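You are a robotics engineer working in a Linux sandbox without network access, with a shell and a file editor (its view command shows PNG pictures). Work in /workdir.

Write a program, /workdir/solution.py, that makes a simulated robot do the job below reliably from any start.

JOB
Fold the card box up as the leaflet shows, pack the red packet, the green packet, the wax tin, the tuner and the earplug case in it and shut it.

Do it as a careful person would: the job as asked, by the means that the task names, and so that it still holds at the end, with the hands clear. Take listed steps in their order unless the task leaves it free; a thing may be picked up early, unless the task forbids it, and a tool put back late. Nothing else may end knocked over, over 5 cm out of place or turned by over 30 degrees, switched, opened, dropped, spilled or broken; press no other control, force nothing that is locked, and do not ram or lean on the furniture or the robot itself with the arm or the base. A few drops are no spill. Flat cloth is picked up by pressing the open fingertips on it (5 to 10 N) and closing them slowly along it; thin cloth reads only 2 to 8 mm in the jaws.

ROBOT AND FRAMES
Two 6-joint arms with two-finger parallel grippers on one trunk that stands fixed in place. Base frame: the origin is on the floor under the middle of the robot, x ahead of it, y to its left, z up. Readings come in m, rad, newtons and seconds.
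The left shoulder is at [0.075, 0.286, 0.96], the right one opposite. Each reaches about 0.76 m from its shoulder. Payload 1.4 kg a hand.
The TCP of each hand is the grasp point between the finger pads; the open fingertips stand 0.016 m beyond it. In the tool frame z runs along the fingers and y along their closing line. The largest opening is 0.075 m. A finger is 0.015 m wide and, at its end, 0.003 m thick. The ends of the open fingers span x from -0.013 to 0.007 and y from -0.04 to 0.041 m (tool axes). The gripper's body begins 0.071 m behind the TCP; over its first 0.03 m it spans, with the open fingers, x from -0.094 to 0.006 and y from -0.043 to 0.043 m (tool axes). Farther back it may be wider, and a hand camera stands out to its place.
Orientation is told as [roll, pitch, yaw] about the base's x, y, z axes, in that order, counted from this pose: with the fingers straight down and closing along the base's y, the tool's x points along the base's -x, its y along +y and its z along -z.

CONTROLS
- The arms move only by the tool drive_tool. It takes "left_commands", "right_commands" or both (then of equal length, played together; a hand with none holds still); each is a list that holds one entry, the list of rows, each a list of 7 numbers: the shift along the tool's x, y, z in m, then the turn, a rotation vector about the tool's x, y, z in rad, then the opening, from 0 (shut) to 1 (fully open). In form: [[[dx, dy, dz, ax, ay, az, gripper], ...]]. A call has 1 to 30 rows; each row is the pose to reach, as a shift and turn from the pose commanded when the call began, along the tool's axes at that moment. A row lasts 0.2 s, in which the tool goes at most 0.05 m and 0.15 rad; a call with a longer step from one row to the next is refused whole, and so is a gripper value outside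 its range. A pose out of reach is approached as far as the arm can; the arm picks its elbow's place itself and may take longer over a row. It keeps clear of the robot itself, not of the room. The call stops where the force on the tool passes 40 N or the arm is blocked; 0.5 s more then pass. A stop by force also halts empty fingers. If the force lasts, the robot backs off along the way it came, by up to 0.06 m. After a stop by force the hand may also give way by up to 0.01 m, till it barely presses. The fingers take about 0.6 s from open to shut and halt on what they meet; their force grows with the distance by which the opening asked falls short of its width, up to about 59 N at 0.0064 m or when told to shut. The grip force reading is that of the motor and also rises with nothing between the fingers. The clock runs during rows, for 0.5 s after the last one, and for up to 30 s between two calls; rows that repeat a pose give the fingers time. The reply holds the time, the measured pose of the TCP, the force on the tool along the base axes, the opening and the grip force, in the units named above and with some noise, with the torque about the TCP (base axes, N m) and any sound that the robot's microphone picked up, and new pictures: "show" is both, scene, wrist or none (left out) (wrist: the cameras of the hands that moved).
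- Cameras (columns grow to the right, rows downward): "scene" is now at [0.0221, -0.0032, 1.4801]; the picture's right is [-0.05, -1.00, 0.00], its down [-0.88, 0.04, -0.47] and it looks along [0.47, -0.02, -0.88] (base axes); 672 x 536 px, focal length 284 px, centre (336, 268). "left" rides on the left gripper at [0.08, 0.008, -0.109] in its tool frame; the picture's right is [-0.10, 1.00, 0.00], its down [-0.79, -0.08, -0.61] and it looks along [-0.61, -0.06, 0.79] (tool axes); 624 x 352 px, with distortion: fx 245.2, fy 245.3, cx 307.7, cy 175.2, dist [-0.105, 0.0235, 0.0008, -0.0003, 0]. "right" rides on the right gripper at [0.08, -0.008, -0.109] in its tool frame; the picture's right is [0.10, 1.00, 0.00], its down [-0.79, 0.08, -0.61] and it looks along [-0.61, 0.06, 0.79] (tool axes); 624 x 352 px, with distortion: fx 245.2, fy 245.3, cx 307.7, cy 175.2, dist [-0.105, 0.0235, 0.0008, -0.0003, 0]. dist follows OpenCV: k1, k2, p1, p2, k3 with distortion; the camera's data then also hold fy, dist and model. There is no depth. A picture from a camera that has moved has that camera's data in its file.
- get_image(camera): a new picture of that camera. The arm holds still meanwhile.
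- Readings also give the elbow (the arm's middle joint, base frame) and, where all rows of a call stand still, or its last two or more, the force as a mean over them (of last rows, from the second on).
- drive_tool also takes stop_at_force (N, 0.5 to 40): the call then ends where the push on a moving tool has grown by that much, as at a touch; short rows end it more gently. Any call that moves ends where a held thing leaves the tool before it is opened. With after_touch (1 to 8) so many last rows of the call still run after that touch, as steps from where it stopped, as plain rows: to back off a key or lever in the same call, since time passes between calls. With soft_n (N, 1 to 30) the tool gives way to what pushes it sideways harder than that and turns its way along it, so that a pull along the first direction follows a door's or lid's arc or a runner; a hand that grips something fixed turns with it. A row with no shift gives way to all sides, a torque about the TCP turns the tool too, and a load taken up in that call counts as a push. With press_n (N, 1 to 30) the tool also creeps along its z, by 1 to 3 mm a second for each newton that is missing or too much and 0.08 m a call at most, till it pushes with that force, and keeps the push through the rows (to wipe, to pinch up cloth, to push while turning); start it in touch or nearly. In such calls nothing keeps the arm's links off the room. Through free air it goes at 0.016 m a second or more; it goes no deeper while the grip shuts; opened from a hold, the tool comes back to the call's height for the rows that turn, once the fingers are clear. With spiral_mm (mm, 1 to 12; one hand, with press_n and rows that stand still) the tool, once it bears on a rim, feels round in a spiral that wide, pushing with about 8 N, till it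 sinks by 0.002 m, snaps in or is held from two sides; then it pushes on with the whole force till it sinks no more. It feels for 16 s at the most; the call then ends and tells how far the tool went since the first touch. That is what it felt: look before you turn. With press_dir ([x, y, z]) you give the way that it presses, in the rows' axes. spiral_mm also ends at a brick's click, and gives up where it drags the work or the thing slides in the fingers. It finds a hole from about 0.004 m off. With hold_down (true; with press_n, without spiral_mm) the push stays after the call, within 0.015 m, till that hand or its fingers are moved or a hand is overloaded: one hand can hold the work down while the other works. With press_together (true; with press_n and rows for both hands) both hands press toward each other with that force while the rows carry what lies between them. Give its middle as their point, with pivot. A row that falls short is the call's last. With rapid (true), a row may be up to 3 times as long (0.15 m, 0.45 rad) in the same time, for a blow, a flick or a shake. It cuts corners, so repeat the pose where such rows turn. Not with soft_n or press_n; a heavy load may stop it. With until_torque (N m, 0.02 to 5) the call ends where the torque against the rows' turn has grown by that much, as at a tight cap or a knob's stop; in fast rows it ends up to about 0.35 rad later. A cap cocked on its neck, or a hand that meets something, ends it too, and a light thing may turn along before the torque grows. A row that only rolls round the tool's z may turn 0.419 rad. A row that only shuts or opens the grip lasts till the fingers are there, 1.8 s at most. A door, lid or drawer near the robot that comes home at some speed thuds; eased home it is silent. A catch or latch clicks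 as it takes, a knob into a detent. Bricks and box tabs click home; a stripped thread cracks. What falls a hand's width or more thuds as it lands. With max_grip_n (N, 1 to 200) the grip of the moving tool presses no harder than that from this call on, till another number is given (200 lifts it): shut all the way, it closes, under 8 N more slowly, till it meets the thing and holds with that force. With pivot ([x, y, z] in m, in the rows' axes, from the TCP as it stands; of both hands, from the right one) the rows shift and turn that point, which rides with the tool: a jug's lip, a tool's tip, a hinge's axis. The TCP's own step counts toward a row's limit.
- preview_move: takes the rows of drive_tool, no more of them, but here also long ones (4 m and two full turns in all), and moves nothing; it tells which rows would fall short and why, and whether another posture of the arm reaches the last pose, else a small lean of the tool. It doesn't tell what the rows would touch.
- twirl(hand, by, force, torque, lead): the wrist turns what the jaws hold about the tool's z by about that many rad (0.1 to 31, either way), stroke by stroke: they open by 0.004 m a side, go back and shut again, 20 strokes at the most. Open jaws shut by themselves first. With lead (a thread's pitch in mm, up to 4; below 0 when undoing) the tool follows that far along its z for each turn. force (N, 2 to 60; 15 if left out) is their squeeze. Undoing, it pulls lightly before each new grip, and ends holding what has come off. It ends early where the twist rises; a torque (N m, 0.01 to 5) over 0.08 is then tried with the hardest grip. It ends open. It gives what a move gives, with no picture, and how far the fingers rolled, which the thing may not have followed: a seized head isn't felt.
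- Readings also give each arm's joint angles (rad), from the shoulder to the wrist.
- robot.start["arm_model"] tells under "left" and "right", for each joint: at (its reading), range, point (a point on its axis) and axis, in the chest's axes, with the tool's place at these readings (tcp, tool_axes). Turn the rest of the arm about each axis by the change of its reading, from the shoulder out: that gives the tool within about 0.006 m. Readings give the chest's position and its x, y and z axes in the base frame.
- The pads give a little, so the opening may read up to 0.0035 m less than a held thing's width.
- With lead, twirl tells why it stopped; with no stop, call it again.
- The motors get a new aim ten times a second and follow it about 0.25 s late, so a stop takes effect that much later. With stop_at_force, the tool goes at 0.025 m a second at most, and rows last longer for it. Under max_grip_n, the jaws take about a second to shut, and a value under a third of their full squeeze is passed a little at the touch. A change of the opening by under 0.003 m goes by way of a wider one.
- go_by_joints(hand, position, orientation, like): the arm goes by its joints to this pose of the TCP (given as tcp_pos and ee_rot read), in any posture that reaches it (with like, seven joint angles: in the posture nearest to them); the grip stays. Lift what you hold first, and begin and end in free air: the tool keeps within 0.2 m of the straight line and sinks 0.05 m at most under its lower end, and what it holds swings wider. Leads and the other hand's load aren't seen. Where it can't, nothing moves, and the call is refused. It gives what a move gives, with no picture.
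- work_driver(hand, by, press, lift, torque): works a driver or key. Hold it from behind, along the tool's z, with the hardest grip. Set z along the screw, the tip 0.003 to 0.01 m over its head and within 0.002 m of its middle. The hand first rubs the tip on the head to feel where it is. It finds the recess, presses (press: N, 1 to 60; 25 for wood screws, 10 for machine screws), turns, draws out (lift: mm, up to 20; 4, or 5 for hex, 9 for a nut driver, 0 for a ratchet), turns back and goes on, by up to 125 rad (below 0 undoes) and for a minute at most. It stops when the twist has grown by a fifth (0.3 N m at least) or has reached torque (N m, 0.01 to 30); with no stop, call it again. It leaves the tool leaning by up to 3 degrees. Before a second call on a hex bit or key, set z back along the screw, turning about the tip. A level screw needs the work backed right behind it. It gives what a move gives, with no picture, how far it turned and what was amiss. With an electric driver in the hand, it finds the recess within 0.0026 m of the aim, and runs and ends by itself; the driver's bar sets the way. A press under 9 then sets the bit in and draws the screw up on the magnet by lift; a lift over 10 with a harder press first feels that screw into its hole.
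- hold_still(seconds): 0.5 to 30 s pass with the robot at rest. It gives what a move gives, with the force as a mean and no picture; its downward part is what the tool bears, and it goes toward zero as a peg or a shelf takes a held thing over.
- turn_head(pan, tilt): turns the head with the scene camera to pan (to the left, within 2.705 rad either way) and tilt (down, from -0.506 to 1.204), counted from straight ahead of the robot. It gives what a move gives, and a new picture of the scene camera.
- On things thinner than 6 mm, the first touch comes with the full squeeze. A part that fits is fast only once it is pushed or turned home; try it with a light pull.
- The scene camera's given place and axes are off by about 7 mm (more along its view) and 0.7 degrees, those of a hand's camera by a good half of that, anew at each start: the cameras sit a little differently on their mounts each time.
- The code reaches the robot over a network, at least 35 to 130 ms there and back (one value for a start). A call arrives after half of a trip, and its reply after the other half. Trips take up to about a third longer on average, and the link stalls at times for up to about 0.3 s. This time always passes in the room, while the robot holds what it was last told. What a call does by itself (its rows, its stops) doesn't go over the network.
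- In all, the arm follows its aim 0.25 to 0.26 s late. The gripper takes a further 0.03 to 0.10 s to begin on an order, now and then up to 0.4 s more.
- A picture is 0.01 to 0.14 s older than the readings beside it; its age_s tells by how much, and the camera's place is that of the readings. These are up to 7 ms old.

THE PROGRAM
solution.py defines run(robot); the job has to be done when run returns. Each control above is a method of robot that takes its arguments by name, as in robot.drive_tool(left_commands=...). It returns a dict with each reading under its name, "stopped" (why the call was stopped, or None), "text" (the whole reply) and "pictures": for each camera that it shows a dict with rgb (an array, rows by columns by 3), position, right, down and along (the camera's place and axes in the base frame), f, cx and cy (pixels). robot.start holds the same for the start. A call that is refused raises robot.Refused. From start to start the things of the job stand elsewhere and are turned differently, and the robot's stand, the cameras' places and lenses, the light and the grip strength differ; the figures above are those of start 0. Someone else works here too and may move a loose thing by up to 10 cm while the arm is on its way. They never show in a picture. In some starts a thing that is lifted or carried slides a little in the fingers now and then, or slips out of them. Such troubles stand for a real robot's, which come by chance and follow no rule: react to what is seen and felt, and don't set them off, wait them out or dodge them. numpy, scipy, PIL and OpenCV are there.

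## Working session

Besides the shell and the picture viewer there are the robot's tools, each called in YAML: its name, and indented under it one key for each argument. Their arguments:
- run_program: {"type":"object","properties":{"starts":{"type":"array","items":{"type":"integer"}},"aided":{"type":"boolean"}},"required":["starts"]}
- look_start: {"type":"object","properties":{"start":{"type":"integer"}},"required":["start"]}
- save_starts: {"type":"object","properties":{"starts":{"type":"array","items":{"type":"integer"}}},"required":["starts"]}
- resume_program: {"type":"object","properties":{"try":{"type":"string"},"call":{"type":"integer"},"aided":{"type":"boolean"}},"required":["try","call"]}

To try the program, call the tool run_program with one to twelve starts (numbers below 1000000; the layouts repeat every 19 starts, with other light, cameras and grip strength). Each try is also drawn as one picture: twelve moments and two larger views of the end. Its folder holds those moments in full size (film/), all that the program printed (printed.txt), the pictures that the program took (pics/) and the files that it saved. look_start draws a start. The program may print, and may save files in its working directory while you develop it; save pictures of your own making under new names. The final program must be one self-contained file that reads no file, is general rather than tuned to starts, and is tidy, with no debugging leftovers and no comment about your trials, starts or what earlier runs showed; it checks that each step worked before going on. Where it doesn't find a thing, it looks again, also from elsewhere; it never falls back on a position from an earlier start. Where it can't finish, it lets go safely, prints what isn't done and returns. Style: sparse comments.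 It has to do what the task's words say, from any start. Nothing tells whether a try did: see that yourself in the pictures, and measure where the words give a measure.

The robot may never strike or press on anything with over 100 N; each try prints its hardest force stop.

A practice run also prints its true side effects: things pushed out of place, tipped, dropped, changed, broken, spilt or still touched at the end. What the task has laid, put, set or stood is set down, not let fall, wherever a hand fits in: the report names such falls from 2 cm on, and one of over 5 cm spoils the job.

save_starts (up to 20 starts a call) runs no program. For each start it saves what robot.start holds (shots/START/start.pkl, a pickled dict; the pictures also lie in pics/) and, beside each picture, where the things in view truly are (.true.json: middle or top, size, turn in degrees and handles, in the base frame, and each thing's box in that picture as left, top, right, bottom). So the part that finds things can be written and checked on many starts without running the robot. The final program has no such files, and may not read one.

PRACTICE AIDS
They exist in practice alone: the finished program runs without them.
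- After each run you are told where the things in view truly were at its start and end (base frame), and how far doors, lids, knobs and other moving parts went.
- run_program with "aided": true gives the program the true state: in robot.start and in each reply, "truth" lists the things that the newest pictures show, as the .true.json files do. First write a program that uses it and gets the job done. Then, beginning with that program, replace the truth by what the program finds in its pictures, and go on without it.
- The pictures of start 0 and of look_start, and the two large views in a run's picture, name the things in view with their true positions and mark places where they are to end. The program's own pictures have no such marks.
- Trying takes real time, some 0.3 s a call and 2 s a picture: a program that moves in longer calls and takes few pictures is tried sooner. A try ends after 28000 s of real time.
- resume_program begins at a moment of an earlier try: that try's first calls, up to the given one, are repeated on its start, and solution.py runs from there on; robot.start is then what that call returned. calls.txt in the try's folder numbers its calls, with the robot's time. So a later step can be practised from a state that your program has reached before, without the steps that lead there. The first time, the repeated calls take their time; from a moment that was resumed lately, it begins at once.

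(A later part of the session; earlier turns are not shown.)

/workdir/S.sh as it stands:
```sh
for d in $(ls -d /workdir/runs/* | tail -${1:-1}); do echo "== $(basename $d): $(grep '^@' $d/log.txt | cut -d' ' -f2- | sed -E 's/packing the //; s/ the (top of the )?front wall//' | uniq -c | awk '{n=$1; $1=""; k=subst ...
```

run_program:
  starts: [38,40,48,52,54,47,49,56,42,41]
  aided: true

```text
start 38: the program ran to its end; ended at 721 s after 264 calls; force stops 0; side effects: none; picture: runs/088_start38/film.png
truly, at the start (base frame, m): card box middle [0.404, 0.181, 0.721], turned -97.0 degrees; red packet middle [0.529, -0.194, 0.734], turned 172.0 degrees; card box inside top [0.406, 0.18, 0.723], turned -97.0 degrees; green packet middle [0.441, -0.182, 0.734], turned 172.0 degrees; wax tin middle [0.54, -0.125, 0.734], turned 172.0 degrees; tuner middle [0.451, -0.113, 0.734], turned 172.0 degrees; earplug case middle [0.505, -0.052, 0.734], turned 172.0 degrees; card box right side middle [0.39, 0.067, 0.721], turned to 0.0 degrees (shut 90.0, open 0.0); card box front wall middle [0.311, 0.192, 0.721], turned to -0.0 degrees (shut 90.0, open 0.0); card box right front ear middle [0.294, 0.079, 0.721], turned to -0.0 degrees (shut 90.0, open 0.0); card box wall top middle [0.285, 0.195, 0.721], turned to -0.0 degrees (shut 90.0, open 0.0); card box inner wall middle [0.26, 0.198, 0.721], turned to 0.0 degrees (shut 90.0, open 0.0); card box back wall middle [0.498, 0.169, 0.721], turned to -0.0 degrees (shut 90.0, open 0.0); card box right back ear middle [0.483, 0.056, 0.721], turned to 0.0 degrees (shut 90.0, open 0.0); goods tray middle [0.496, -0.119, 0.726], turned 172.0 degrees; card box left side middle [0.418, 0.294, 0.721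], turned to 0.0 degrees (shut 90.0, open 0.0)
truly, at the end (base frame, m): card box middle [0.389, 0.316, 0.722], turned -7.0 degrees; red packet middle [0.529, -0.194, 0.734], turned 172.0 degrees; card box inside top [0.389, 0.318, 0.723], turned -7.0 degrees; green packet middle [0.441, -0.182, 0.734], turned 172.0 degrees; wax tin middle [0.54, -0.125, 0.734], turned 172.0 degrees; tuner middle [0.451, -0.113, 0.734], turned 172.0 degrees; earplug case middle [0.505, -0.052, 0.734], turned 172.0 degrees; card box left back ear middle [0.302, 0.421, 0.743], turned to -0.7 degrees (shut 90.0, open 0.0); card box left side middle [0.291, 0.328, 0.743], turned to 73.1 degrees (shut 90.0, open 0.0); card box left lid wing middle [0.307, 0.513, 0.722], turned to 0.1 degrees (shut 90.0, open 0.0); card box back wall middle [0.4, 0.41, 0.722], turned to -0.0 degrees (shut 90.0, open 0.0); card box lid middle [0.41, 0.498, 0.722], turned to 0.0 degrees (shut 90.0, open 0.0); card box left front ear middle [0.309, 0.25, 0.751], turned to 75.8 degrees (shut 90.0, open 0.0); card box right back ear middle [0.497, 0.398, 0.743], turned to -0.8 degrees (shut 90.0, open 0.0); card box lid flap middle [0.42, 0.582, 0.722], turned to 0.0 degrees (shut 90.0, open 0.0); card box right side middle [0.486, 0.305, 0.743], turned to 73.2 degrees (shut 90.0, open 0.0)
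truly, parts that move: card box right side turns from 90 (shut) to 0 (open) degrees: 0 at the start, 0 to 138.9 on the way, 73.2 at the end; card box front wall turns from 90 (shut) to 0 (open) degrees: -0 at the start, -0.2 to 0.2 on the way, -0 at the end; card box right front ear turns from 90 (shut) to 0 (open) degrees: -0 at the start, -6.4 to 121.9 on the way, 71.5 at the end; card box wall top turns from 90 (shut) to 0 (open) degrees: -0 at the start, -0 to 38.6 on the way, 34.5 at the end; card box inner wall turns from 90 (shut) to 0 (open) degrees: 0 at the start, -0.6 to 15.3 on the way, 0.2 at the end; card box back wall turns from 90 (shut) to 0 (open) degrees: -0 at the start, -0.4 to 0.4 on the way, -0 at the end; card box right back ear turns from 90 (shut) to 0 (open) degrees: 0 at the start, -6.6 to 0.3 on the way, -0.8 at the end; card box left side turns from 90 (shut) to 0 (open) degrees: 0 at the start, 0 to 137.8 on the way, 73.1 at the end
bending the top of the front wall: the right hand cannot reach
bending the top of the front wall: the right hand cannot reach

start 40: the program ran to its end; ended at 1681 s after 681 calls; force stops 0; side effects: none; picture: runs/088_start40/film.png
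truly, at the start (base frame, m): card box middle [0.442, 0.12, 0.721], turned -112.0 degrees; red packet middle [0.474, -0.256, 0.734], turned 98.0 degrees; card box inside top [0.444, 0.119, 0.723], turned -112.0 degrees; green packet middle [0.461, -0.168, 0.734], turned 98.0 degrees; wax tin middle [0.544, -0.248, 0.734], turned 98.0 degrees; tuner middle [0.53, -0.159, 0.734], turned 98.0 degrees; earplug case middle [0.604, -0.193, 0.734], turned 98.0 degrees; card box right front ear middle [0.311, 0.049, 0.721], turned to -0.0 degrees (shut 90.0, open 0.0); card box right side middle [0.401, 0.014, 0.721], turned to 0.0 degrees (shut 90.0, open 0.0); card box front wall middle [0.355, 0.154, 0.721], turned to -0.0 degrees (shut 90.0, open 0.0); card box wall top middle [0.331, 0.164, 0.721], turned to -0.0 degrees (shut 90.0, open 0.0); card box inner wall middle [0.307, 0.173, 0.721], turned to 0.0 degrees (shut 90.0, open 0.0); goods tray middle [0.537, -0.203, 0.726], turned 98.0 degrees; card box right back ear middle [0.488, -0.02, 0.721], turned to 0.0 degrees (shut 90.0, open 0.0); card box back wall middle [0.53, 0.085, 0.721], turned to -0.0 degrees (shut 90.0, open 0.0); card box left front ear middle [0.394, 0.261, 0.721], turned to -0.0 degrees (shut 90.0, open 0.0)
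truly, at the end (base frame, m): card box inside top [0.295, 0.136, 0.723], turned 1.0 degrees; card box back wall middle [0.293, 0.207, 0.744], turned to 87.3 degrees (shut 90.0, open 0.0); card box wall top middle [0.296, 0.065, 0.766], turned to 91.0 degrees (shut 90.0, open 0.0); card box front wall middle [0.296, 0.062, 0.744], turned to 89.4 degrees (shut 90.0, open 0.0); card box inner wall middle [0.296, 0.069, 0.744], turned to 88.1 degrees (shut 90.0, open 0.0); card box lid flap middle [0.296, 0.074, 0.743], turned to 84.4 degrees (shut 90.0, open 0.0); card box lid middle [0.294, 0.141, 0.764], turned to 95.1 degrees (shut 90.0, open 0.0); goods tray middle [0.537, -0.203, 0.726], turned 98.0 degrees; card box left lid wing middle [0.207, 0.137, 0.747], turned to 89.4 degrees (shut 90.0, open 0.0); card box left side middle [0.203, 0.132, 0.744], turned to 89.7 degrees (shut 90.0, open 0.0); card box right side middle [0.386, 0.136, 0.744], turned to 89.7 degrees (shut 90.0, open 0.0)
truly, parts that move: card box right front ear turns from 90 (shut) to 0 (open) degrees: -0 at the start, -6.5 to 126.4 on the way, 89.6 at the end; card box right side turns from 90 (shut) to 0 (open) degrees: 0 at the start, -0.1 to 139 on the way, 89.7 at the end; card box front wall turns from 90 (shut) to 0 (open) degrees: -0 at the start, -2.1 to 95.8 on the way, 89.4 at the end; card box wall top turns from 90 (shut) to 0 (open) degrees: -0 at the start, -0 to 108.8 on the way, 91 at the end; card box inner wall turns from 90 (shut) to 0 (open) degrees: 0 at the start, 0 to 110 on the way, 88.1 at the end; card box right back ear turns from 90 (shut) to 0 (open) degrees: 0 at the start, -6.7 to 149.9 on the way, 89.4 at the end; card box back wall turns from 90 (shut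) to 0 (open) degrees: -0 at the start, -1.5 to 90.7 on the way, 87.3 at the end; card box left front ear turns from 90 (shut) to 0 (open) degrees: -0 at the start, -6.2 to 128.2 on the way, 89.6 at the end

start 48: the program ran to its end; ended at 1856 s after 791 calls; force stops 0; side effects: none; picture: runs/088_start48/film.png
truly, at the start (base frame, m): card box middle [0.501, 0.121, 0.721], turned 4.0 degrees; red packet middle [0.498, -0.215, 0.734], turned 45.0 degrees; card box inside top [0.501, 0.122, 0.723], turned 4.0 degrees; green packet middle [0.561, -0.152, 0.734], turned 45.0 degrees; wax tin middle [0.546, -0.266, 0.734], turned 45.0 degrees; tuner middle [0.61, -0.202, 0.734], turned 45.0 degrees; earplug case middle [0.626, -0.282, 0.734], turned 45.0 degrees; card box left front ear middle [0.394, 0.016, 0.721], turned to -0.0 degrees (shut 90.0, open 0.0); card box left side middle [0.387, 0.113, 0.721], turned to 0.0 degrees (shut 90.0, open 0.0); card box left back ear middle [0.381, 0.206, 0.721], turned to 0.0 degrees (shut 90.0, open 0.0); card box front wall middle [0.507, 0.027, 0.721], turned to -0.0 degrees (shut 90.0, open 0.0); card box wall top middle [0.509, 0.001, 0.721], turned to -0.0 degrees (shut 90.0, open 0.0); card box inner wall middle [0.511, -0.025, 0.721], turned to 0.0 degrees (shut 90.0, open 0.0); card box back wall middle [0.495, 0.215, 0.721], turned to -0.0 degrees (shut 90.0, open 0.0); card box left lid wing middle [0.385, 0.299, 0.721], turned to 0.0 degrees (shut 90.0, open 0.0); card box lid middle [0.489, 0.303, 0.721], turned to 0.0 degrees (shut 90.0, open 0.0)
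truly, at the end (base frame, m): card box inside top [0.331, 0.128, 0.723], turned -3.0 degrees; card box wall top middle [0.328, 0.058, 0.767], turned to 87.5 degrees (shut 90.0, open 0.0); card box back wall middle [0.335, 0.199, 0.744], turned to 87.4 degrees (shut 90.0, open 0.0); card box front wall middle [0.328, 0.054, 0.744], turned to 89.3 degrees (shut 90.0, open 0.0); card box inner wall middle [0.328, 0.061, 0.745], turned to 91.6 degrees (shut 90.0, open 0.0); card box lid flap middle [0.329, 0.066, 0.745], turned to 85.5 degrees (shut 90.0, open 0.0); card box lid middle [0.332, 0.133, 0.765], turned to 94.1 degrees (shut 90.0, open 0.0); card box left lid wing middle [0.244, 0.135, 0.748], turned to 89.5 degrees (shut 90.0, open 0.0); card box left side middle [0.24, 0.13, 0.744], turned to 89.5 degrees (shut 90.0, open 0.0); card box right side middle [0.423, 0.122, 0.744], turned to 89.6 degrees (shut 90.0, open 0.0); goods tray middle [0.578, -0.234, 0.726], turned 45.0 degrees
truly, parts that move: card box left front ear turns from 90 (shut) to 0 (open) degrees: -0 at the start, -5.7 to 125.7 on the way, 89.6 at the end; card box left side turns from 90 (shut) to 0 (open) degrees: 0 at the start, -0.1 to 138.5 on the way, 89.5 at the end; card box left back ear turns from 90 (shut) to 0 (open) degrees: 0 at the start, -5.9 to 161.3 on the way, 90.1 at the end; card box front wall turns from 90 (shut) to 0 (open) degrees: -0 at the start, -0.3 to 93.7 on the way, 89.3 at the end; card box wall top turns from 90 (shut) to 0 (open) degrees: -0 at the start, -0 to 103.4 on the way, 87.5 at the end; card box inner wall turns from 90 (shut) to 0 (open) degrees: 0 at the start, -1.2 to 109.9 on the way, 91.6 at the end; card box back wall turns from 90 (shut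) to 0 (open) degrees: -0 at the start, -1.3 to 90.7 on the way, 87.4 at the end; card box left lid wing turns from 90 (shut) to 0 (open) degrees: 0 at the start, 0 to 150.3 on the way, 89.5 at the end
folding the left wing: the card is not between the fingers
folding the left wing: the card is not between the fingers
folding the left wing: the card is not between the fingers
folding the left wing: the card is not between the fingers
packing the red packet: stopped in row 1 (right hand): the held thing left the tool; the commanded pose is now the measured one
packing the tuner: stopped in row 30 (right hand): the held thing left the tool; the commanded pose is now the measured one

start 52: the program ran to its end; ended at 1687 s after 704 calls; force stops 1, the hardest at 40 N; side effects: none; picture: runs/088_start52/film.png
truly, at the start (base frame, m): card box middle [0.35, 0.199, 0.721], turned -63.0 degrees; red packet middle [0.359, -0.051, 0.734], turned -24.0 degrees; card box inside top [0.352, 0.2, 0.723], turned -63.0 degrees; green packet middle [0.44, -0.087, 0.734], turned -24.0 degrees; wax tin middle [0.329, -0.114, 0.734], turned -24.0 degrees; tuner middle [0.411, -0.151, 0.734], turned -24.0 degrees; earplug case middle [0.343, -0.195, 0.734], turned -24.0 degrees; goods tray middle [0.37, -0.132, 0.726], turned -24.0 degrees; card box front wall middle [0.267, 0.156, 0.721], turned to -0.0 degrees (shut 90.0, open 0.0); card box wall top middle [0.244, 0.144, 0.721], turned to -0.0 degrees (shut 90.0, open 0.0); card box inner wall middle [0.221, 0.132, 0.721], turned to 0.0 degrees (shut 90.0, open 0.0); card box right front ear middle [0.317, 0.054, 0.721], turned to -0.0 degrees (shut 90.0, open 0.0); card box right side middle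 [0.403, 0.098, 0.721], turned to 0.0 degrees (shut 90.0, open 0.0); card box left front ear middle [0.212, 0.256, 0.721], turned to -0.0 degrees (shut 90.0, open 0.0); card box left side middle [0.298, 0.301, 0.721], turned to 0.0 degrees (shut 90.0, open 0.0); card box back wall middle [0.434, 0.243, 0.721], turned to -0.0 degrees (shut 90.0, open 0.0)
truly, at the end (base frame, m): card box middle [0.345, 0.127, 0.721], turned -3.0 degrees; card box inside top [0.345, 0.129, 0.723], turned -3.0 degrees; goods tray middle [0.37, -0.132, 0.726], turned -24.0 degrees; card box wall top middle [0.341, 0.059, 0.767], turned to 89.6 degrees (shut 90.0, open 0.0); card box front wall middle [0.341, 0.055, 0.744], turned to 89.3 degrees (shut 90.0, open 0.0); card box inner wall middle [0.341, 0.063, 0.744], turned to 89.5 degrees (shut 90.0, open 0.0); card box lid flap middle [0.342, 0.067, 0.743], turned to 84.9 degrees (shut 90.0, open 0.0); card box back wall middle [0.349, 0.2, 0.744], turned to 87.3 degrees (shut 90.0, open 0.0); card box lid middle [0.345, 0.134, 0.764], turned to 94.7 degrees (shut 90.0, open 0.0); card box left side middle [0.253, 0.132, 0.744], turned to 89.6 degrees (shut 90.0, open 0.0); card box left lid wing middle [0.258, 0.137, 0.747], turned to 89.7 degrees (shut 90.0, open 0.0); card box right side middle [0.436, 0.122, 0.744], turned to 89.5 degrees (shut 90.0, open 0.0); orange t-shirt middle [0.648, 0.622, 0.755], its own corners (two of the hem, then the upper outer ends) [[0.653, 0.702, 0.722], [0.671, 0.627, 0.721], [0.55, 0.605, 0.721], [0.721, 0.682, 0.723]], the middle of its top edge [0.596, 0.53, 0.722], 17% lying open
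truly, parts that move: card box front wall turns from 90 (shut) to 0 (open) degrees: -0 at the start, -0.9 to 94.5 on the way, 89.3 at the end; card box wall top turns from 90 (shut) to 0 (open) degrees: -0 at the start, -0 to 106.5 on the way, 89.6 at the end; card box inner wall turns from 90 (shut) to 0 (open) degrees: 0 at the start, -1.1 to 109.6 on the way, 89.5 at the end; card box right front ear turns from 90 (shut) to 0 (open) degrees: -0 at the start, -5 to 119.7 on the way, 89.6 at the end; card box right side turns from 90 (shut) to 0 (open) degrees: 0 at the start, 0 to 138 on the way, 89.5 at the end; card box left front ear turns from 90 (shut) to 0 (open) degrees: -0 at the start, -5.3 to 125.4 on the way, 89.6 at the end; card box left side turns from 90 (shut) to 0 (open) degrees: 0 at the start, -0.1 to 138.3 on the way, 89.6 at the end; card box back wall turns from 90 (shut) to 0 (open) degrees: -0 at the start, -1.6 to 90.6 on the way, 87.3 at the end
folding the right side: stopped in row 3 (left hand): the force on the tool passed its limit at 40 N (the readings are from after the stop); the commanded pose is now the measured one

start 54: the program ran to its end; ended at 1739 s after 677 calls; force stops 0; side effects: none; picture: runs/088_start54/film.png
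truly, at the start (base frame, m): card box middle [0.463, 0.27, 0.721], turned 9.0 degrees; red packet middle [0.438, -0.123, 0.734], turned 15.0 degrees; card box inside top [0.463, 0.272, 0.723], turned 9.0 degrees; green packet middle [0.524, -0.101, 0.734], turned 15.0 degrees; wax tin middle [0.453, -0.192, 0.734], turned 15.0 degrees; tuner middle [0.54, -0.169, 0.734], turned 15.0 degrees; earplug case middle [0.514, -0.246, 0.734], turned 15.0 degrees; card box left front ear middle [0.365, 0.157, 0.721], turned to -0.0 degrees (shut 90.0, open 0.0); card box left side middle [0.35, 0.252, 0.721], turned to 0.0 degrees (shut 90.0, open 0.0); card box inner wall middle [0.485, 0.126, 0.721], turned to 0.0 degrees (shut 90.0, open 0.0); card box wall top middle [0.481, 0.151, 0.721], turned to -0.0 degrees (shut 90.0, open 0.0); card box front wall middle [0.477, 0.177, 0.721], turned to -0.0 degrees (shut 90.0, open 0.0); card box left back ear middle [0.336, 0.345, 0.721], turned to 0.0 degrees (shut 90.0, open 0.0); card box back wall middle [0.448, 0.363, 0.721], turned to -0.0 degrees (shut 90.0, open 0.0); goods tray middle [0.497, -0.18, 0.726], turned 15.0 degrees
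truly, at the end (base frame, m): card box middle [0.306, 0.127, 0.721], turned -1.0 degrees; card box inside top [0.306, 0.128, 0.723], turned -1.0 degrees; card box wall top middle [0.305, 0.058, 0.767], turned to 89.6 degrees (shut 90.0, open 0.0); card box front wall middle [0.305, 0.055, 0.744], turned to 89.3 degrees (shut 90.0, open 0.0); card box back wall middle [0.308, 0.199, 0.744], turned to 87.3 degrees (shut 90.0, open 0.0); card box inner wall middle [0.305, 0.062, 0.744], turned to 89.5 degrees (shut 90.0, open 0.0); card box lid flap middle [0.305, 0.066, 0.744], turned to 84.9 degrees (shut 90.0, open 0.0); goods tray middle [0.497, -0.18, 0.726], turned 15.0 degrees; card box lid middle [0.306, 0.134, 0.764], turned to 94.7 degrees (shut 90.0, open 0.0); card box left side middle [0.215, 0.128, 0.744], turned to 89.6 degrees (shut 90.0, open 0.0); card box left lid wing middle [0.219, 0.133, 0.747], turned to 89.3 degrees (shut 90.0, open 0.0); card box right side middle [0.398, 0.125, 0.744], turned to 89.6 degrees (shut 90.0, open 0.0)
truly, parts that move: card box left front ear turns from 90 (shut) to 0 (open) degrees: -0 at the start, -6.4 to 122.7 on the way, 89.6 at the end; card box left side turns from 90 (shut) to 0 (open) degrees: 0 at the start, -0.1 to 138.9 on the way, 89.6 at the end; card box inner wall turns from 90 (shut) to 0 (open) degrees: 0 at the start, -1 to 110.4 on the way, 89.5 at the end; card box wall top turns from 90 (shut) to 0 (open) degrees: -0 at the start, -0 to 102.1 on the way, 89.6 at the end; card box front wall turns from 90 (shut) to 0 (open) degrees: -0 at the start, -1.2 to 94.9 on the way, 89.3 at the end; card box left back ear turns from 90 (shut) to 0 (open) degrees: 0 at the start, -6.6 to 160.8 on the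 way, 89.6 at the end; card box back wall turns from 90 (shut) to 0 (open) degrees: -0 at the start, -1.5 to 90.7 on the way, 87.3 at the end; card box left lid wing turns from 90 (shut) to 0 (open) degrees: 0 at the start, 0 to 150.5 on the way, 89.3 at the end
packing the earplug case: it does not stay in one place

start 47: the program ran to its end; ended at 1649 s after 654 calls; force stops 0; side effects: none; picture: runs/088_start47/film.png
truly, at the start (base frame, m): card box middle [0.437, 0.201, 0.721], turned -30.0 degrees; red packet middle [0.368, -0.073, 0.734], turned 24.0 degrees; card box inside top [0.438, 0.202, 0.723], turned -30.0 degrees; green packet middle [0.449, -0.036, 0.734], turned 24.0 degrees; wax tin middle [0.395, -0.138, 0.734], turned 24.0 degrees; tuner middle [0.477, -0.101, 0.734], turned 24.0 degrees; earplug case middle [0.464, -0.181, 0.734], turned 24.0 degrees; card box front wall middle [0.39, 0.119, 0.721], turned to -0.0 degrees (shut 90.0, open 0.0); card box wall top middle [0.377, 0.097, 0.721], turned to -0.0 degrees (shut 90.0, open 0.0); card box inner wall middle [0.364, 0.075, 0.721], turned to 0.0 degrees (shut 90.0, open 0.0); card box left front ear middle [0.29, 0.174, 0.721], turned to -0.0 degrees (shut 90.0, open 0.0); card box left side middle [0.338, 0.258, 0.721], turned to 0.0 degrees (shut 90.0, open 0.0); card box right front ear middle [0.487, 0.06, 0.721], turned to -0.0 degrees (shut 90.0, open 0.0); card box right side middle [0.536, 0.144, 0.721], turned to 0.0 degrees (shut 90.0, open 0.0); card box back wall middle [0.484, 0.282, 0.721], turned to -0.0 degrees (shut 90.0, open 0.0); card box left back ear middle [0.386, 0.339, 0.721], turned to 0.0 degrees (shut 90.0, open 0.0)
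truly, at the end (base frame, m): card box middle [0.334, 0.129, 0.721], turned -1.0 degrees; card box inside top [0.334, 0.13, 0.723], turned -1.0 degrees; goods tray middle [0.436, -0.119, 0.726], turned 24.0 degrees; card box wall top middle [0.332, 0.06, 0.767], turned to 86.2 degrees (shut 90.0, open 0.0); card box back wall middle [0.335, 0.201, 0.744], turned to 87.3 degrees (shut 90.0, open 0.0); card box front wall middle [0.332, 0.057, 0.744], turned to 89.4 degrees (shut 90.0, open 0.0); card box inner wall middle [0.332, 0.064, 0.745], turned to 92.9 degrees (shut 90.0, open 0.0); card box lid flap middle [0.333, 0.068, 0.745], turned to 85.4 degrees (shut 90.0, open 0.0); card box lid middle [0.334, 0.136, 0.765], turned to 94.2 degrees (shut 90.0, open 0.0); card box left lid wing middle [0.247, 0.135, 0.748], turned to 89.0 degrees (shut 90.0, open 0.0); card box left side middle [0.242, 0.13, 0.744], turned to 89.6 degrees (shut 90.0, open 0.0); card box right side middle [0.425, 0.127, 0.744], turned to 89.7 degrees (shut 90.0, open 0.0)
truly, parts that move: card box front wall turns from 90 (shut) to 0 (open) degrees: -0 at the start, -0.7 to 94.1 on the way, 89.4 at the end; card box wall top turns from 90 (shut) to 0 (open) degrees: -0 at the start, -0 to 98.5 on the way, 86.2 at the end; card box inner wall turns from 90 (shut) to 0 (open) degrees: 0 at the start, -0.8 to 111 on the way, 92.9 at the end; card box left front ear turns from 90 (shut) to 0 (open) degrees: -0 at the start, -5.9 to 123.2 on the way, 89.6 at the end; card box left side turns from 90 (shut) to 0 (open) degrees: 0 at the start, -0.1 to 138.6 on the way, 89.6 at the end; card box right front ear turns from 90 (shut) to 0 (open) degrees: -0 at the start, -5.1 to 120 on the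 way, 89.6 at the end; card box right side turns from 90 (shut) to 0 (open) degrees: 0 at the start, 0 to 138.1 on the way, 89.7 at the end; card box back wall turns from 90 (shut) to 0 (open) degrees: -0 at the start, -1.9 to 90.8 on the way, 87.3 at the end

start 49: the program ran to its end; ended at 1645 s after 637 calls; force stops 0; side effects: none; picture: runs/088_start49/film.png
truly, at the start (base frame, m): card box middle [0.365, 0.049, 0.721], turned -61.0 degrees; red packet middle [0.338, -0.286, 0.734], turned 88.0 degrees; card box inside top [0.367, 0.05, 0.723], turned -61.0 degrees; green packet middle [0.342, -0.197, 0.734], turned 88.0 degrees; wax tin middle [0.408, -0.291, 0.734], turned 88.0 degrees; tuner middle [0.412, -0.201, 0.734], turned 88.0 degrees; earplug case middle [0.478, -0.249, 0.734], turned 88.0 degrees; card box front wall middle [0.283, 0.003, 0.721], turned to -0.0 degrees (shut 90.0, open 0.0); card box wall top middle [0.26, -0.01, 0.721], turned to -0.0 degrees (shut 90.0, open 0.0); card box inner wall middle [0.238, -0.022, 0.721], turned to 0.0 degrees (shut 90.0, open 0.0); goods tray middle [0.41, -0.246, 0.726], turned 88.0 degrees; card box left front ear middle [0.225, 0.101, 0.721], turned to -0.0 degrees (shut 90.0, open 0.0); card box right front ear middle [0.336, -0.098, 0.721], turned to -0.0 degrees (shut 90.0, open 0.0); card box left side middle [0.309, 0.149, 0.721], turned to 0.0 degrees (shut 90.0, open 0.0); card box right side middle [0.421, -0.05, 0.721], turned to 0.0 degrees (shut 90.0, open 0.0); card box back wall middle [0.447, 0.095, 0.721], turned to -0.0 degrees (shut 90.0, open 0.0)
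truly, at the end (base frame, m): card box middle [0.326, 0.126, 0.721], turned -1.0 degrees; card box inside top [0.326, 0.128, 0.723], turned -1.0 degrees; goods tray middle [0.41, -0.246, 0.726], turned 88.0 degrees; card box wall top middle [0.325, 0.058, 0.766], turned to 90.9 degrees (shut 90.0, open 0.0); card box back wall middle [0.326, 0.199, 0.744], turned to 87.3 degrees (shut 90.0, open 0.0); card box front wall middle [0.325, 0.054, 0.744], turned to 89.3 degrees (shut 90.0, open 0.0); card box inner wall middle [0.325, 0.062, 0.744], turned to 88.2 degrees (shut 90.0, open 0.0); card box lid flap middle [0.325, 0.066, 0.744], turned to 85.1 degrees (shut 90.0, open 0.0); card box lid middle [0.326, 0.133, 0.764], turned to 94.5 degrees (shut 90.0, open 0.0); card box left lid wing middle [0.239, 0.132, 0.747], turned to 89.8 degrees (shut 90.0, open 0.0); card box left side middle [0.234, 0.127, 0.744], turned to 89.6 degrees (shut 90.0, open 0.0); card box right side middle [0.417, 0.125, 0.744], turned to 89.6 degrees (shut 90.0, open 0.0); orange t-shirt middle [0.648, 0.522, 0.755], its own corners (two of the hem, then the upper outer ends) [[0.653, 0.602, 0.722], [0.671, 0.527, 0.721], [0.552, 0.507, 0.721], [0.721, 0.582, 0.723]], the middle of its top edge [0.596, 0.43, 0.722], 17% lying open
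truly, parts that move: card box front wall turns from 90 (shut) to 0 (open) degrees: -0 at the start, -0.2 to 93.9 on the way, 89.3 at the end; card box wall top turns from 90 (shut) to 0 (open) degrees: -0 at the start, -0 to 110.2 on the way, 90.9 at the end; card box inner wall turns from 90 (shut) to 0 (open) degrees: 0 at the start, 0 to 111 on the way, 88.2 at the end; card box left front ear turns from 90 (shut) to 0 (open) degrees: -0 at the start, -5.8 to 126.9 on the way, 89.6 at the end; card box right front ear turns from 90 (shut) to 0 (open) degrees: -0 at the start, -5.8 to 122.8 on the way, 89.6 at the end; card box left side turns from 90 (shut) to 0 (open) degrees: 0 at the start, 0 to 138.6 on the way, 89.6 at the end; card box right side turns from 90 (shut) to 0 (open) degrees: 0 at the start, 0 to 138.6 on the way, 89.6 at the end; card box back wall turns from 90 (shut) to 0 (open) degrees: -0 at the start, -1.7 to 90.7 on the way, 87.3 at the end

start 56: the program ran to its end; ended at 1698 s after 667 calls; force stops 0; side effects: none; picture: runs/088_start56/film.png
truly, at the start (base frame, m): card box middle [0.393, 0.095, 0.721], turned -110.0 degrees; red packet middle [0.432, -0.2, 0.734], turned -105.0 degrees; card box inside top [0.394, 0.094, 0.723], turned -110.0 degrees; green packet middle [0.409, -0.286, 0.734], turned -105.0 degrees; wax tin middle [0.365, -0.18, 0.734], turned -105.0 degrees; tuner middle [0.342, -0.267, 0.734], turned -105.0 degrees; earplug case middle [0.288, -0.206, 0.734], turned -105.0 degrees; card box right front ear middle [0.263, 0.02, 0.721], turned to -0.0 degrees (shut 90.0, open 0.0); card box front wall middle [0.304, 0.127, 0.721], turned to -0.0 degrees (shut 90.0, open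 0.0); card box wall top middle [0.28, 0.135, 0.721], turned to -0.0 degrees (shut 90.0, open 0.0); card box inner wall middle [0.256, 0.144, 0.721], turned to 0.0 degrees (shut 90.0, open 0.0); card box right side middle [0.354, -0.013, 0.721], turned to 0.0 degrees (shut 90.0, open 0.0); goods tray middle [0.353, -0.223, 0.726], turned -105.0 degrees; card box right back ear middle [0.442, -0.044, 0.721], turned to 0.0 degrees (shut 90.0, open 0.0); card box left front ear middle [0.34, 0.235, 0.721], turned to -0.0 degrees (shut 90.0, open 0.0); card box back wall middle [0.481, 0.063, 0.721], turned to -0.0 degrees (shut 90.0, open 0.0)
truly, at the end (base frame, m): card box inside top [0.327, 0.136, 0.723], turned -4.0 degrees; goods tray middle [0.353, -0.223, 0.726], turned -105.0 degrees; card box wall top middle [0.322, 0.066, 0.767], turned to 87.3 degrees (shut 90.0, open 0.0); card box back wall middle [0.331, 0.207, 0.744], turned to 87.3 degrees (shut 90.0, open 0.0); card box front wall middle [0.322, 0.063, 0.744], turned to 89.3 degrees (shut 90.0, open 0.0); card box inner wall middle [0.322, 0.07, 0.745], turned to 91.8 degrees (shut 90.0, open 0.0); card box lid flap middle [0.323, 0.074, 0.745], turned to 85.3 degrees (shut 90.0, open 0.0); card box lid middle [0.327, 0.141, 0.765], turned to 94.3 degrees (shut 90.0, open 0.0); card box left lid wing middle [0.24, 0.144, 0.748], turned to 89.9 degrees (shut 90.0, open 0.0); card box left side middle [0.235, 0.14, 0.744], turned to 89.7 degrees (shut 90.0, open 0.0); card box right side middle [0.418, 0.129, 0.744], turned to 89.7 degrees (shut 90.0, open 0.0); orange t-shirt middle [0.648, 0.472, 0.755], its own corners (two of the hem, then the upper outer ends) [[0.653, 0.552, 0.722], [0.671,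 0.477, 0.721], [0.551, 0.457, 0.721], [0.721, 0.532, 0.723]], the middle of its top edge [0.596, 0.38, 0.722], 17% lying open
truly, parts that move: card box right front ear turns from 90 (shut) to 0 (open) degrees: -0 at the start, -6.4 to 125.1 on the way, 89.6 at the end; card box front wall turns from 90 (shut) to 0 (open) degrees: -0 at the start, -0.3 to 93.4 on the way, 89.3 at the end; card box wall top turns from 90 (shut) to 0 (open) degrees: -0 at the start, -0 to 101.8 on the way, 87.3 at the end; card box inner wall turns from 90 (shut) to 0 (open) degrees: 0 at the start, -1 to 110 on the way, 91.8 at the end; card box right side turns from 90 (shut) to 0 (open) degrees: 0 at the start, -0.1 to 138.9 on the way, 89.7 at the end; card box right back ear turns from 90 (shut) to 0 (open) degrees: 0 at the start, -6.6 to 149.5 on the way, 89.5 at the end; card box left front ear turns from 90 (shut) to 0 (open) degrees: -0 at the start, -5.5 to 126.1 on the way, 89.6 at the end; card box back wall turns from 90 (shut) to 0 (open) degrees: -0 at the start, -1.4 to 90.7 on the way, 87.3 at the end

start 42: the program ran to its end; ended at 1553 s after 628 calls; force stops 0; side effects: none; picture: runs/088_start42/film.png
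truly, at the start (base frame, m): card box middle [0.444, 0.169, 0.721], turned -102.0 degrees; red packet middle [0.593, -0.152, 0.734], turned -20.0 degrees; card box inside top [0.446, 0.168, 0.723], turned -102.0 degrees; green packet middle [0.677, -0.182, 0.734], turned -20.0 degrees; wax tin middle [0.568, -0.217, 0.734], turned -20.0 degrees; tuner middle [0.652, -0.247, 0.734], turned -20.0 degrees; earplug case middle [0.587, -0.296, 0.734], turned -20.0 degrees; card box right front ear middle [0.326, 0.077, 0.721], turned to -0.0 degrees (shut 90.0, open 0.0); card box right side middle [0.421, 0.057, 0.721], turned to 0.0 degrees (shut 90.0, open 0.0); card box front wall middle [0.352, 0.188, 0.721], turned to -0.0 degrees (shut 90.0, open 0.0); card box wall top middle [0.326, 0.193, 0.721], turned to -0.0 degrees (shut 90.0, open 0.0); card box inner wall middle [0.302, 0.198, 0.721], turned to 0.0 degrees (shut 90.0, open 0.0); card box right back ear middle [0.513, 0.038, 0.721], turned to 0.0 degrees (shut 90.0, open 0.0); card box back wall middle [0.536, 0.15, 0.721], turned to -0.0 degrees (shut 90.0, open 0.0); card box left front ear middle [0.372, 0.3, 0.721], turned to -0.0 degrees (shut 90.0, open 0.0); card box left side middle [0.467, 0.28, 0.721], turned to 0.0 degrees (shut 90.0, open 0.0)
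truly, at the end (base frame, m): card box middle [0.336, 0.128, 0.721], turned 0.0 degrees; card box inside top [0.336, 0.13, 0.723], turned 0.0 degrees; card box wall top middle [0.336, 0.06, 0.766], turned to 91.6 degrees (shut 90.0, open 0.0); card box front wall middle [0.336, 0.056, 0.744], turned to 89.4 degrees (shut 90.0, open 0.0); card box inner wall middle [0.336, 0.064, 0.744], turned to 87.5 degrees (shut 90.0, open 0.0); card box back wall middle [0.337, 0.201, 0.744], turned to 87.3 degrees (shut 90.0, open 0.0); card box lid flap middle [0.336, 0.068, 0.743], turned to 84.5 degrees (shut 90.0, open 0.0); card box lid middle [0.336, 0.135, 0.764], turned to 95.0 degrees (shut 90.0, open 0.0); card box left side middle [0.245, 0.128, 0.744], turned to 89.7 degrees (shut 90.0, open 0.0); card box left lid wing middle [0.249, 0.133, 0.747], turned to 89.7 degrees (shut 90.0, open 0.0); card box right side middle [0.428, 0.128, 0.744], turned to 89.7 degrees (shut 90.0, open 0.0); goods tray middle [0.61, -0.232, 0.726], turned -20.0 degrees
truly, parts that move: card box right front ear turns from 90 (shut) to 0 (open) degrees: -0 at the start, -6 to 132.4 on the way, 89.6 at the end; card box right side turns from 90 (shut) to 0 (open) degrees: 0 at the start, -0.1 to 138.7 on the way, 89.7 at the end; card box front wall turns from 90 (shut) to 0 (open) degrees: -0 at the start, -0.2 to 93.9 on the way, 89.4 at the end; card box wall top turns from 90 (shut) to 0 (open) degrees: -0 at the start, -0 to 120.9 on the way, 91.6 at the end; card box inner wall turns from 90 (shut) to 0 (open) degrees: 0 at the start, 0 to 110.6 on the way, 87.5 at the end; card box right back ear turns from 90 (shut) to 0 (open) degrees: 0 at the start, -6.2 to 149.8 on the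 way, 89.4 at the end; card box back wall turns from 90 (shut) to 0 (open) degrees: -0 at the start, -1.7 to 90.6 on the way, 87.3 at the end; card box left front ear turns from 90 (shut) to 0 (open) degrees: -0 at the start, -5.3 to 130.2 on the way, 89.6 at the end

start 41: the program ran to its end; ended at 1550 s after 641 calls; force stops 1, the hardest at 40 N; side effects: none; picture: runs/088_start41/film.png
truly, at the start (base frame, m): card box middle [0.402, 0.137, 0.721], turned -92.0 degrees; red packet middle [0.425, -0.271, 0.734], turned 124.0 degrees; card box inside top [0.404, 0.137, 0.723], turned -92.0 degrees; green packet middle [0.376, -0.197, 0.734], turned 124.0 degrees; wax tin middle [0.485, -0.234, 0.734], turned 124.0 degrees; tuner middle [0.434, -0.159, 0.734], turned 124.0 degrees; earplug case middle [0.516, -0.158, 0.734], turned 124.0 degrees; card box right front ear middle [0.303, 0.025, 0.721], turned to -0.0 degrees (shut 90.0, open 0.0); goods tray middle [0.459, -0.196, 0.726], turned 124.0 degrees; card box inner wall middle [0.257, 0.14, 0.721], turned to 0.0 degrees (shut 90.0, open 0.0); card box wall top middle [0.282, 0.14, 0.721], turned to -0.0 degrees (shut 90.0, open 0.0); card box front wall middle [0.308, 0.139, 0.721], turned to -0.0 degrees (shut 90.0, open 0.0); card box right side middle [0.399, 0.022, 0.721], turned to 0.0 degrees (shut 90.0, open 0.0); card box left front ear middle [0.309, 0.253, 0.721], turned to -0.0 degrees (shut 90.0, open 0.0); card box right back ear middle [0.493, 0.02, 0.721], turned to 0.0 degrees (shut 90.0, open 0.0); card box left side middle [0.405, 0.251, 0.721], turned to 0.0 degrees (shut 90.0, open 0.0)
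truly, at the end (base frame, m): card box middle [0.326, 0.131, 0.721], turned 1.0 degrees; card box inside top [0.326, 0.132, 0.723], turned 1.0 degrees; card box wall top middle [0.328, 0.062, 0.766], turned to 90.9 degrees (shut 90.0, open 0.0); goods tray middle [0.459, -0.196, 0.726], turned 124.0 degrees; card box back wall middle [0.325, 0.203, 0.744], turned to 87.3 degrees (shut 90.0, open 0.0); card box front wall middle [0.328, 0.059, 0.744], turned to 89.3 degrees (shut 90.0, open 0.0); card box inner wall middle [0.327, 0.066, 0.744], turned to 88.2 degrees (shut 90.0, open 0.0); card box lid flap middle [0.327, 0.07, 0.743], turned to 84.6 degrees (shut 90.0, open 0.0); card box lid middle [0.326, 0.138, 0.764], turned to 95.0 degrees (shut 90.0, open 0.0); card box left side middle [0.235, 0.129, 0.744], turned to 89.8 degrees (shut 90.0, open 0.0); card box right side middle [0.418, 0.132, 0.744], turned to 89.6 degrees (shut 90.0, open 0.0)
truly, parts that move: card box right front ear turns from 90 (shut) to 0 (open) degrees: -0 at the start, -5.8 to 118.2 on the way, 89.6 at the end; card box inner wall turns from 90 (shut) to 0 (open) degrees: 0 at the start, -0.8 to 110.4 on the way, 88.2 at the end; card box wall top turns from 90 (shut) to 0 (open) degrees: -0 at the start, -0 to 114.1 on the way, 90.9 at the end; card box front wall turns from 90 (shut) to 0 (open) degrees: -0 at the start, -0.2 to 94.3 on the way, 89.3 at the end; card box right side turns from 90 (shut) to 0 (open) degrees: 0 at the start, 0 to 138.5 on the way, 89.6 at the end; card box left front ear turns from 90 (shut) to 0 (open) degrees: -0 at the start, -5.1 to 129.5 on the way, 89.6 at the end; card box right back ear turns from 90 (shut) to 0 (open) degrees: 0 at the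 start, -6 to 145.4 on the way, 89.4 at the end; card box left side turns from 90 (shut) to 0 (open) degrees: 0 at the start, 0 to 138.1 on the way, 89.8 at the end
folding the right front ear: stopped in row 10 (left hand): the force on the tool passed its limit at 40 N (the readings are from after the stop); the commanded pose is now the measured one
```

```bash
cd /workdir; sed -i 's/side|bending|locking|^back/side|bending|^back/; s/k~\/flap|wing\//k~\/flap|wing|locking\//' S.sh; sh S.sh 10; grep -h curled runs/088*/log.txt | tr '\n' ' '
```

```text
== 088_start38: right front ear x2, bending x8,  flats 3
      1 unreachable (18, 20, array([403.7, 94.7, 777.1]), array([ 45.8, 44.4, 118.2, -28.5, 66.9, -115. ]))
      1 TROUBLE the right hand cannot reach ['achieve:32', 'curl_front:280']
      1 unreachable (18, 20, array([402.8, 93.4, 777.1]), array([ 45.8, 44.3, 118.6, -28.7, 66.9, -115. ]))
      1 TROUBLE the right hand cannot reach ['achieve:32', 'curl_front:280']
      1 ERR ['fold_up:469', 'achieve:38'] Failure('bending the top of the front wall')
| > !lfe+9 ?top26 END 264 calls 684 s wall 20 s cpu
== 088_start40: right front ear x2, bending x3, flap x4,  flats 12
[-39 28 0] -89 [37 29 0] -90 [3 -29 0] -113 [54 -27 0] -91 [-51 -32 0] 176 | pushed back=88 lid=67 flap=113 > lbe=89 lid=95 flap=84 !y+5 !top-9 !inner+9 !back+6 !flap-20 END 681 calls 1768 s wall 57 s cpu
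== 088_start41: right front ear x2, bending x3, locking x4,  flats 3
      1 TROUBLE stopped in row 10 (left hand): FORCE['achieve:32', '<lambda>:464', 'swing_ear:255']
[-38 27 0] -90 [38 28 0] -90 [5 -30 0] -116 [55 -28 0] -92 [-49 -29 0] -90 | pushed rbe=90 back=90 lid=64 flap=117 > back=87 lbe=89 lid=95 flap=85 !y+6 !top-9 !inner+9 !back+5 !lw+6 END 641 calls 1627 s wall 57 s cpu
== 088_start42: right back ear x2,  flats 6
[-38 26 0] 89 [39 29 0] 90 [5 -28 0] 100 [55 -29 0] 89 [-50 -30 0] 90 | pushed back=91 lid=62 flap=116 > back=87 lbe=89 lid=95 flap=84 !y+6 !top-10 !inner+10 !back+7 !lid-5 !flap-20 !lbe+6 !lw+6 END 628 calls 1631 s wall 53 s cpu
== 088_start47: left side x3, bending x3, right back ear x2,  flats 6
[-37 26 0] 90 [35 26 0] 89 [2 -31 0] 145 [55 -29 0] 89 [-50 -30 0] 88 | pushed back=85 lbe=93 lid=73 flap=93 > back=87 lbe=90 lid=94 flap=85 rbe=90 !y+6 !back+10 !lid-5 !lbe+5 END 654 calls 1756 s wall 59 s cpu
== 088_start48: left side x3, bending x3, flap x4, left wing x7, right back ear x2, red packet x2, tuner x2,  flats 11
      4 TROUBLE the card is not between the fingers ['fold_flap:166', 'take_flap:152', 'grasp:140']
      1 TROUBLE stopped in row 1 (right hand): the held thing left the tool; the comma ['achieve:32', '<lambda>:106', 'pack:84']
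      1 TROUBLE stopped in row 30 (right hand): the held thing left the tool; the comm ['achieve:32', '<lambda>:106', 'pack:85']
[-40 25 0] 89 [36 27 0] 90 [2 -31 0] 165 [54 -23 0] 89 [-51 -32 0] 90 | pushed back=90 lid=66 flap=112 > lbe=90 lid=94 flap=86 !y+5 !top-6 !inner+5 !flap-10 !lw-12 END 791 calls 1855 s wall 74 s cpu
== 088_start49: left side x3, right back ear x2,  flats 4
[-37 26 0] -91 [37 28 0] 89 [2 -31 0] -151 [55 -28 0] -90 [-50 -31 0] 179 | pushed back=90 lid=65 flap=114 > back=87 lbe=89 lid=94 flap=85 !y+6 !top-9 !inner+9 !back+8 !flap-10 !lbe+6 END 637 calls 1742 s wall 57 s cpu
== 088_start52: left side x3, right side x4, bending x4, locking x4, right back ear x2,  flats 5
      1 TROUBLE stopped in row 3 (left hand): FORCE ['fold_side:237', 'fold_flap:164', 'lift_flap:131']
[-37 25 0] 90 [38 26 0] 91 [4 -29 0] 98 [54 -32 0] 89 [-50 -32 0] 92 | pushed back=90 lid=65 flap=114 > back=87 lbe=90 lid=95 flap=85 !y+7 !top-8 !inner+8 !back+6 !flap-22 !lbe+6 END 704 calls 1796 s wall 62 s cpu
== 088_start54: right front ear x2, bending x4, earplug case x2,  flats 10
      1 TROUBLE it does not stay in one place ['<lambda>:106', 'pack:75', 'approach:70']
[-37 28 0] 89 [38 29 0] 90 [3 -27 0] 135 [55 -27 0] 90 [-50 -28 0] -179 | pushed back=89 flap=113 lid=68 > lbe=90 flap=85 lid=95 !x-4 !y+6 !top-8 !inner+8 !back+7 !flap-21 END 677 calls 1765 s wall 69 s cpu
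== 088_start56: bending x5, flap x4, right back ear x2,  flats 5
[-39 27 0] -90 [36 25 0] -89 [3 -28 0] 15 [55 -29 0] -89 [-51 -33 0] -87 | pushed yaw=-3 back=90 lid=64 flap=114 > x=326 rs=90 back=87 lbe=90 lid=94 flap=85 !y+6 !top-5 !inner+5 !back+8 END 667 calls 1860 s wall 62 s cpu
 curled 15.4 -0.4  curled 37.1 0.5  curled 37.6 0.9  curled 38.3 1.0  curled 38.6 0.9  curled 108.8 22.5  curled 114.1 15.7  curled 120.9 10.4  curled 98.5 33.2  curled 103.4 27.5  curled 110.2 18.8  curled 106.5 27.9  curled 102.1 29.5  curled 101.8 30.2 
```

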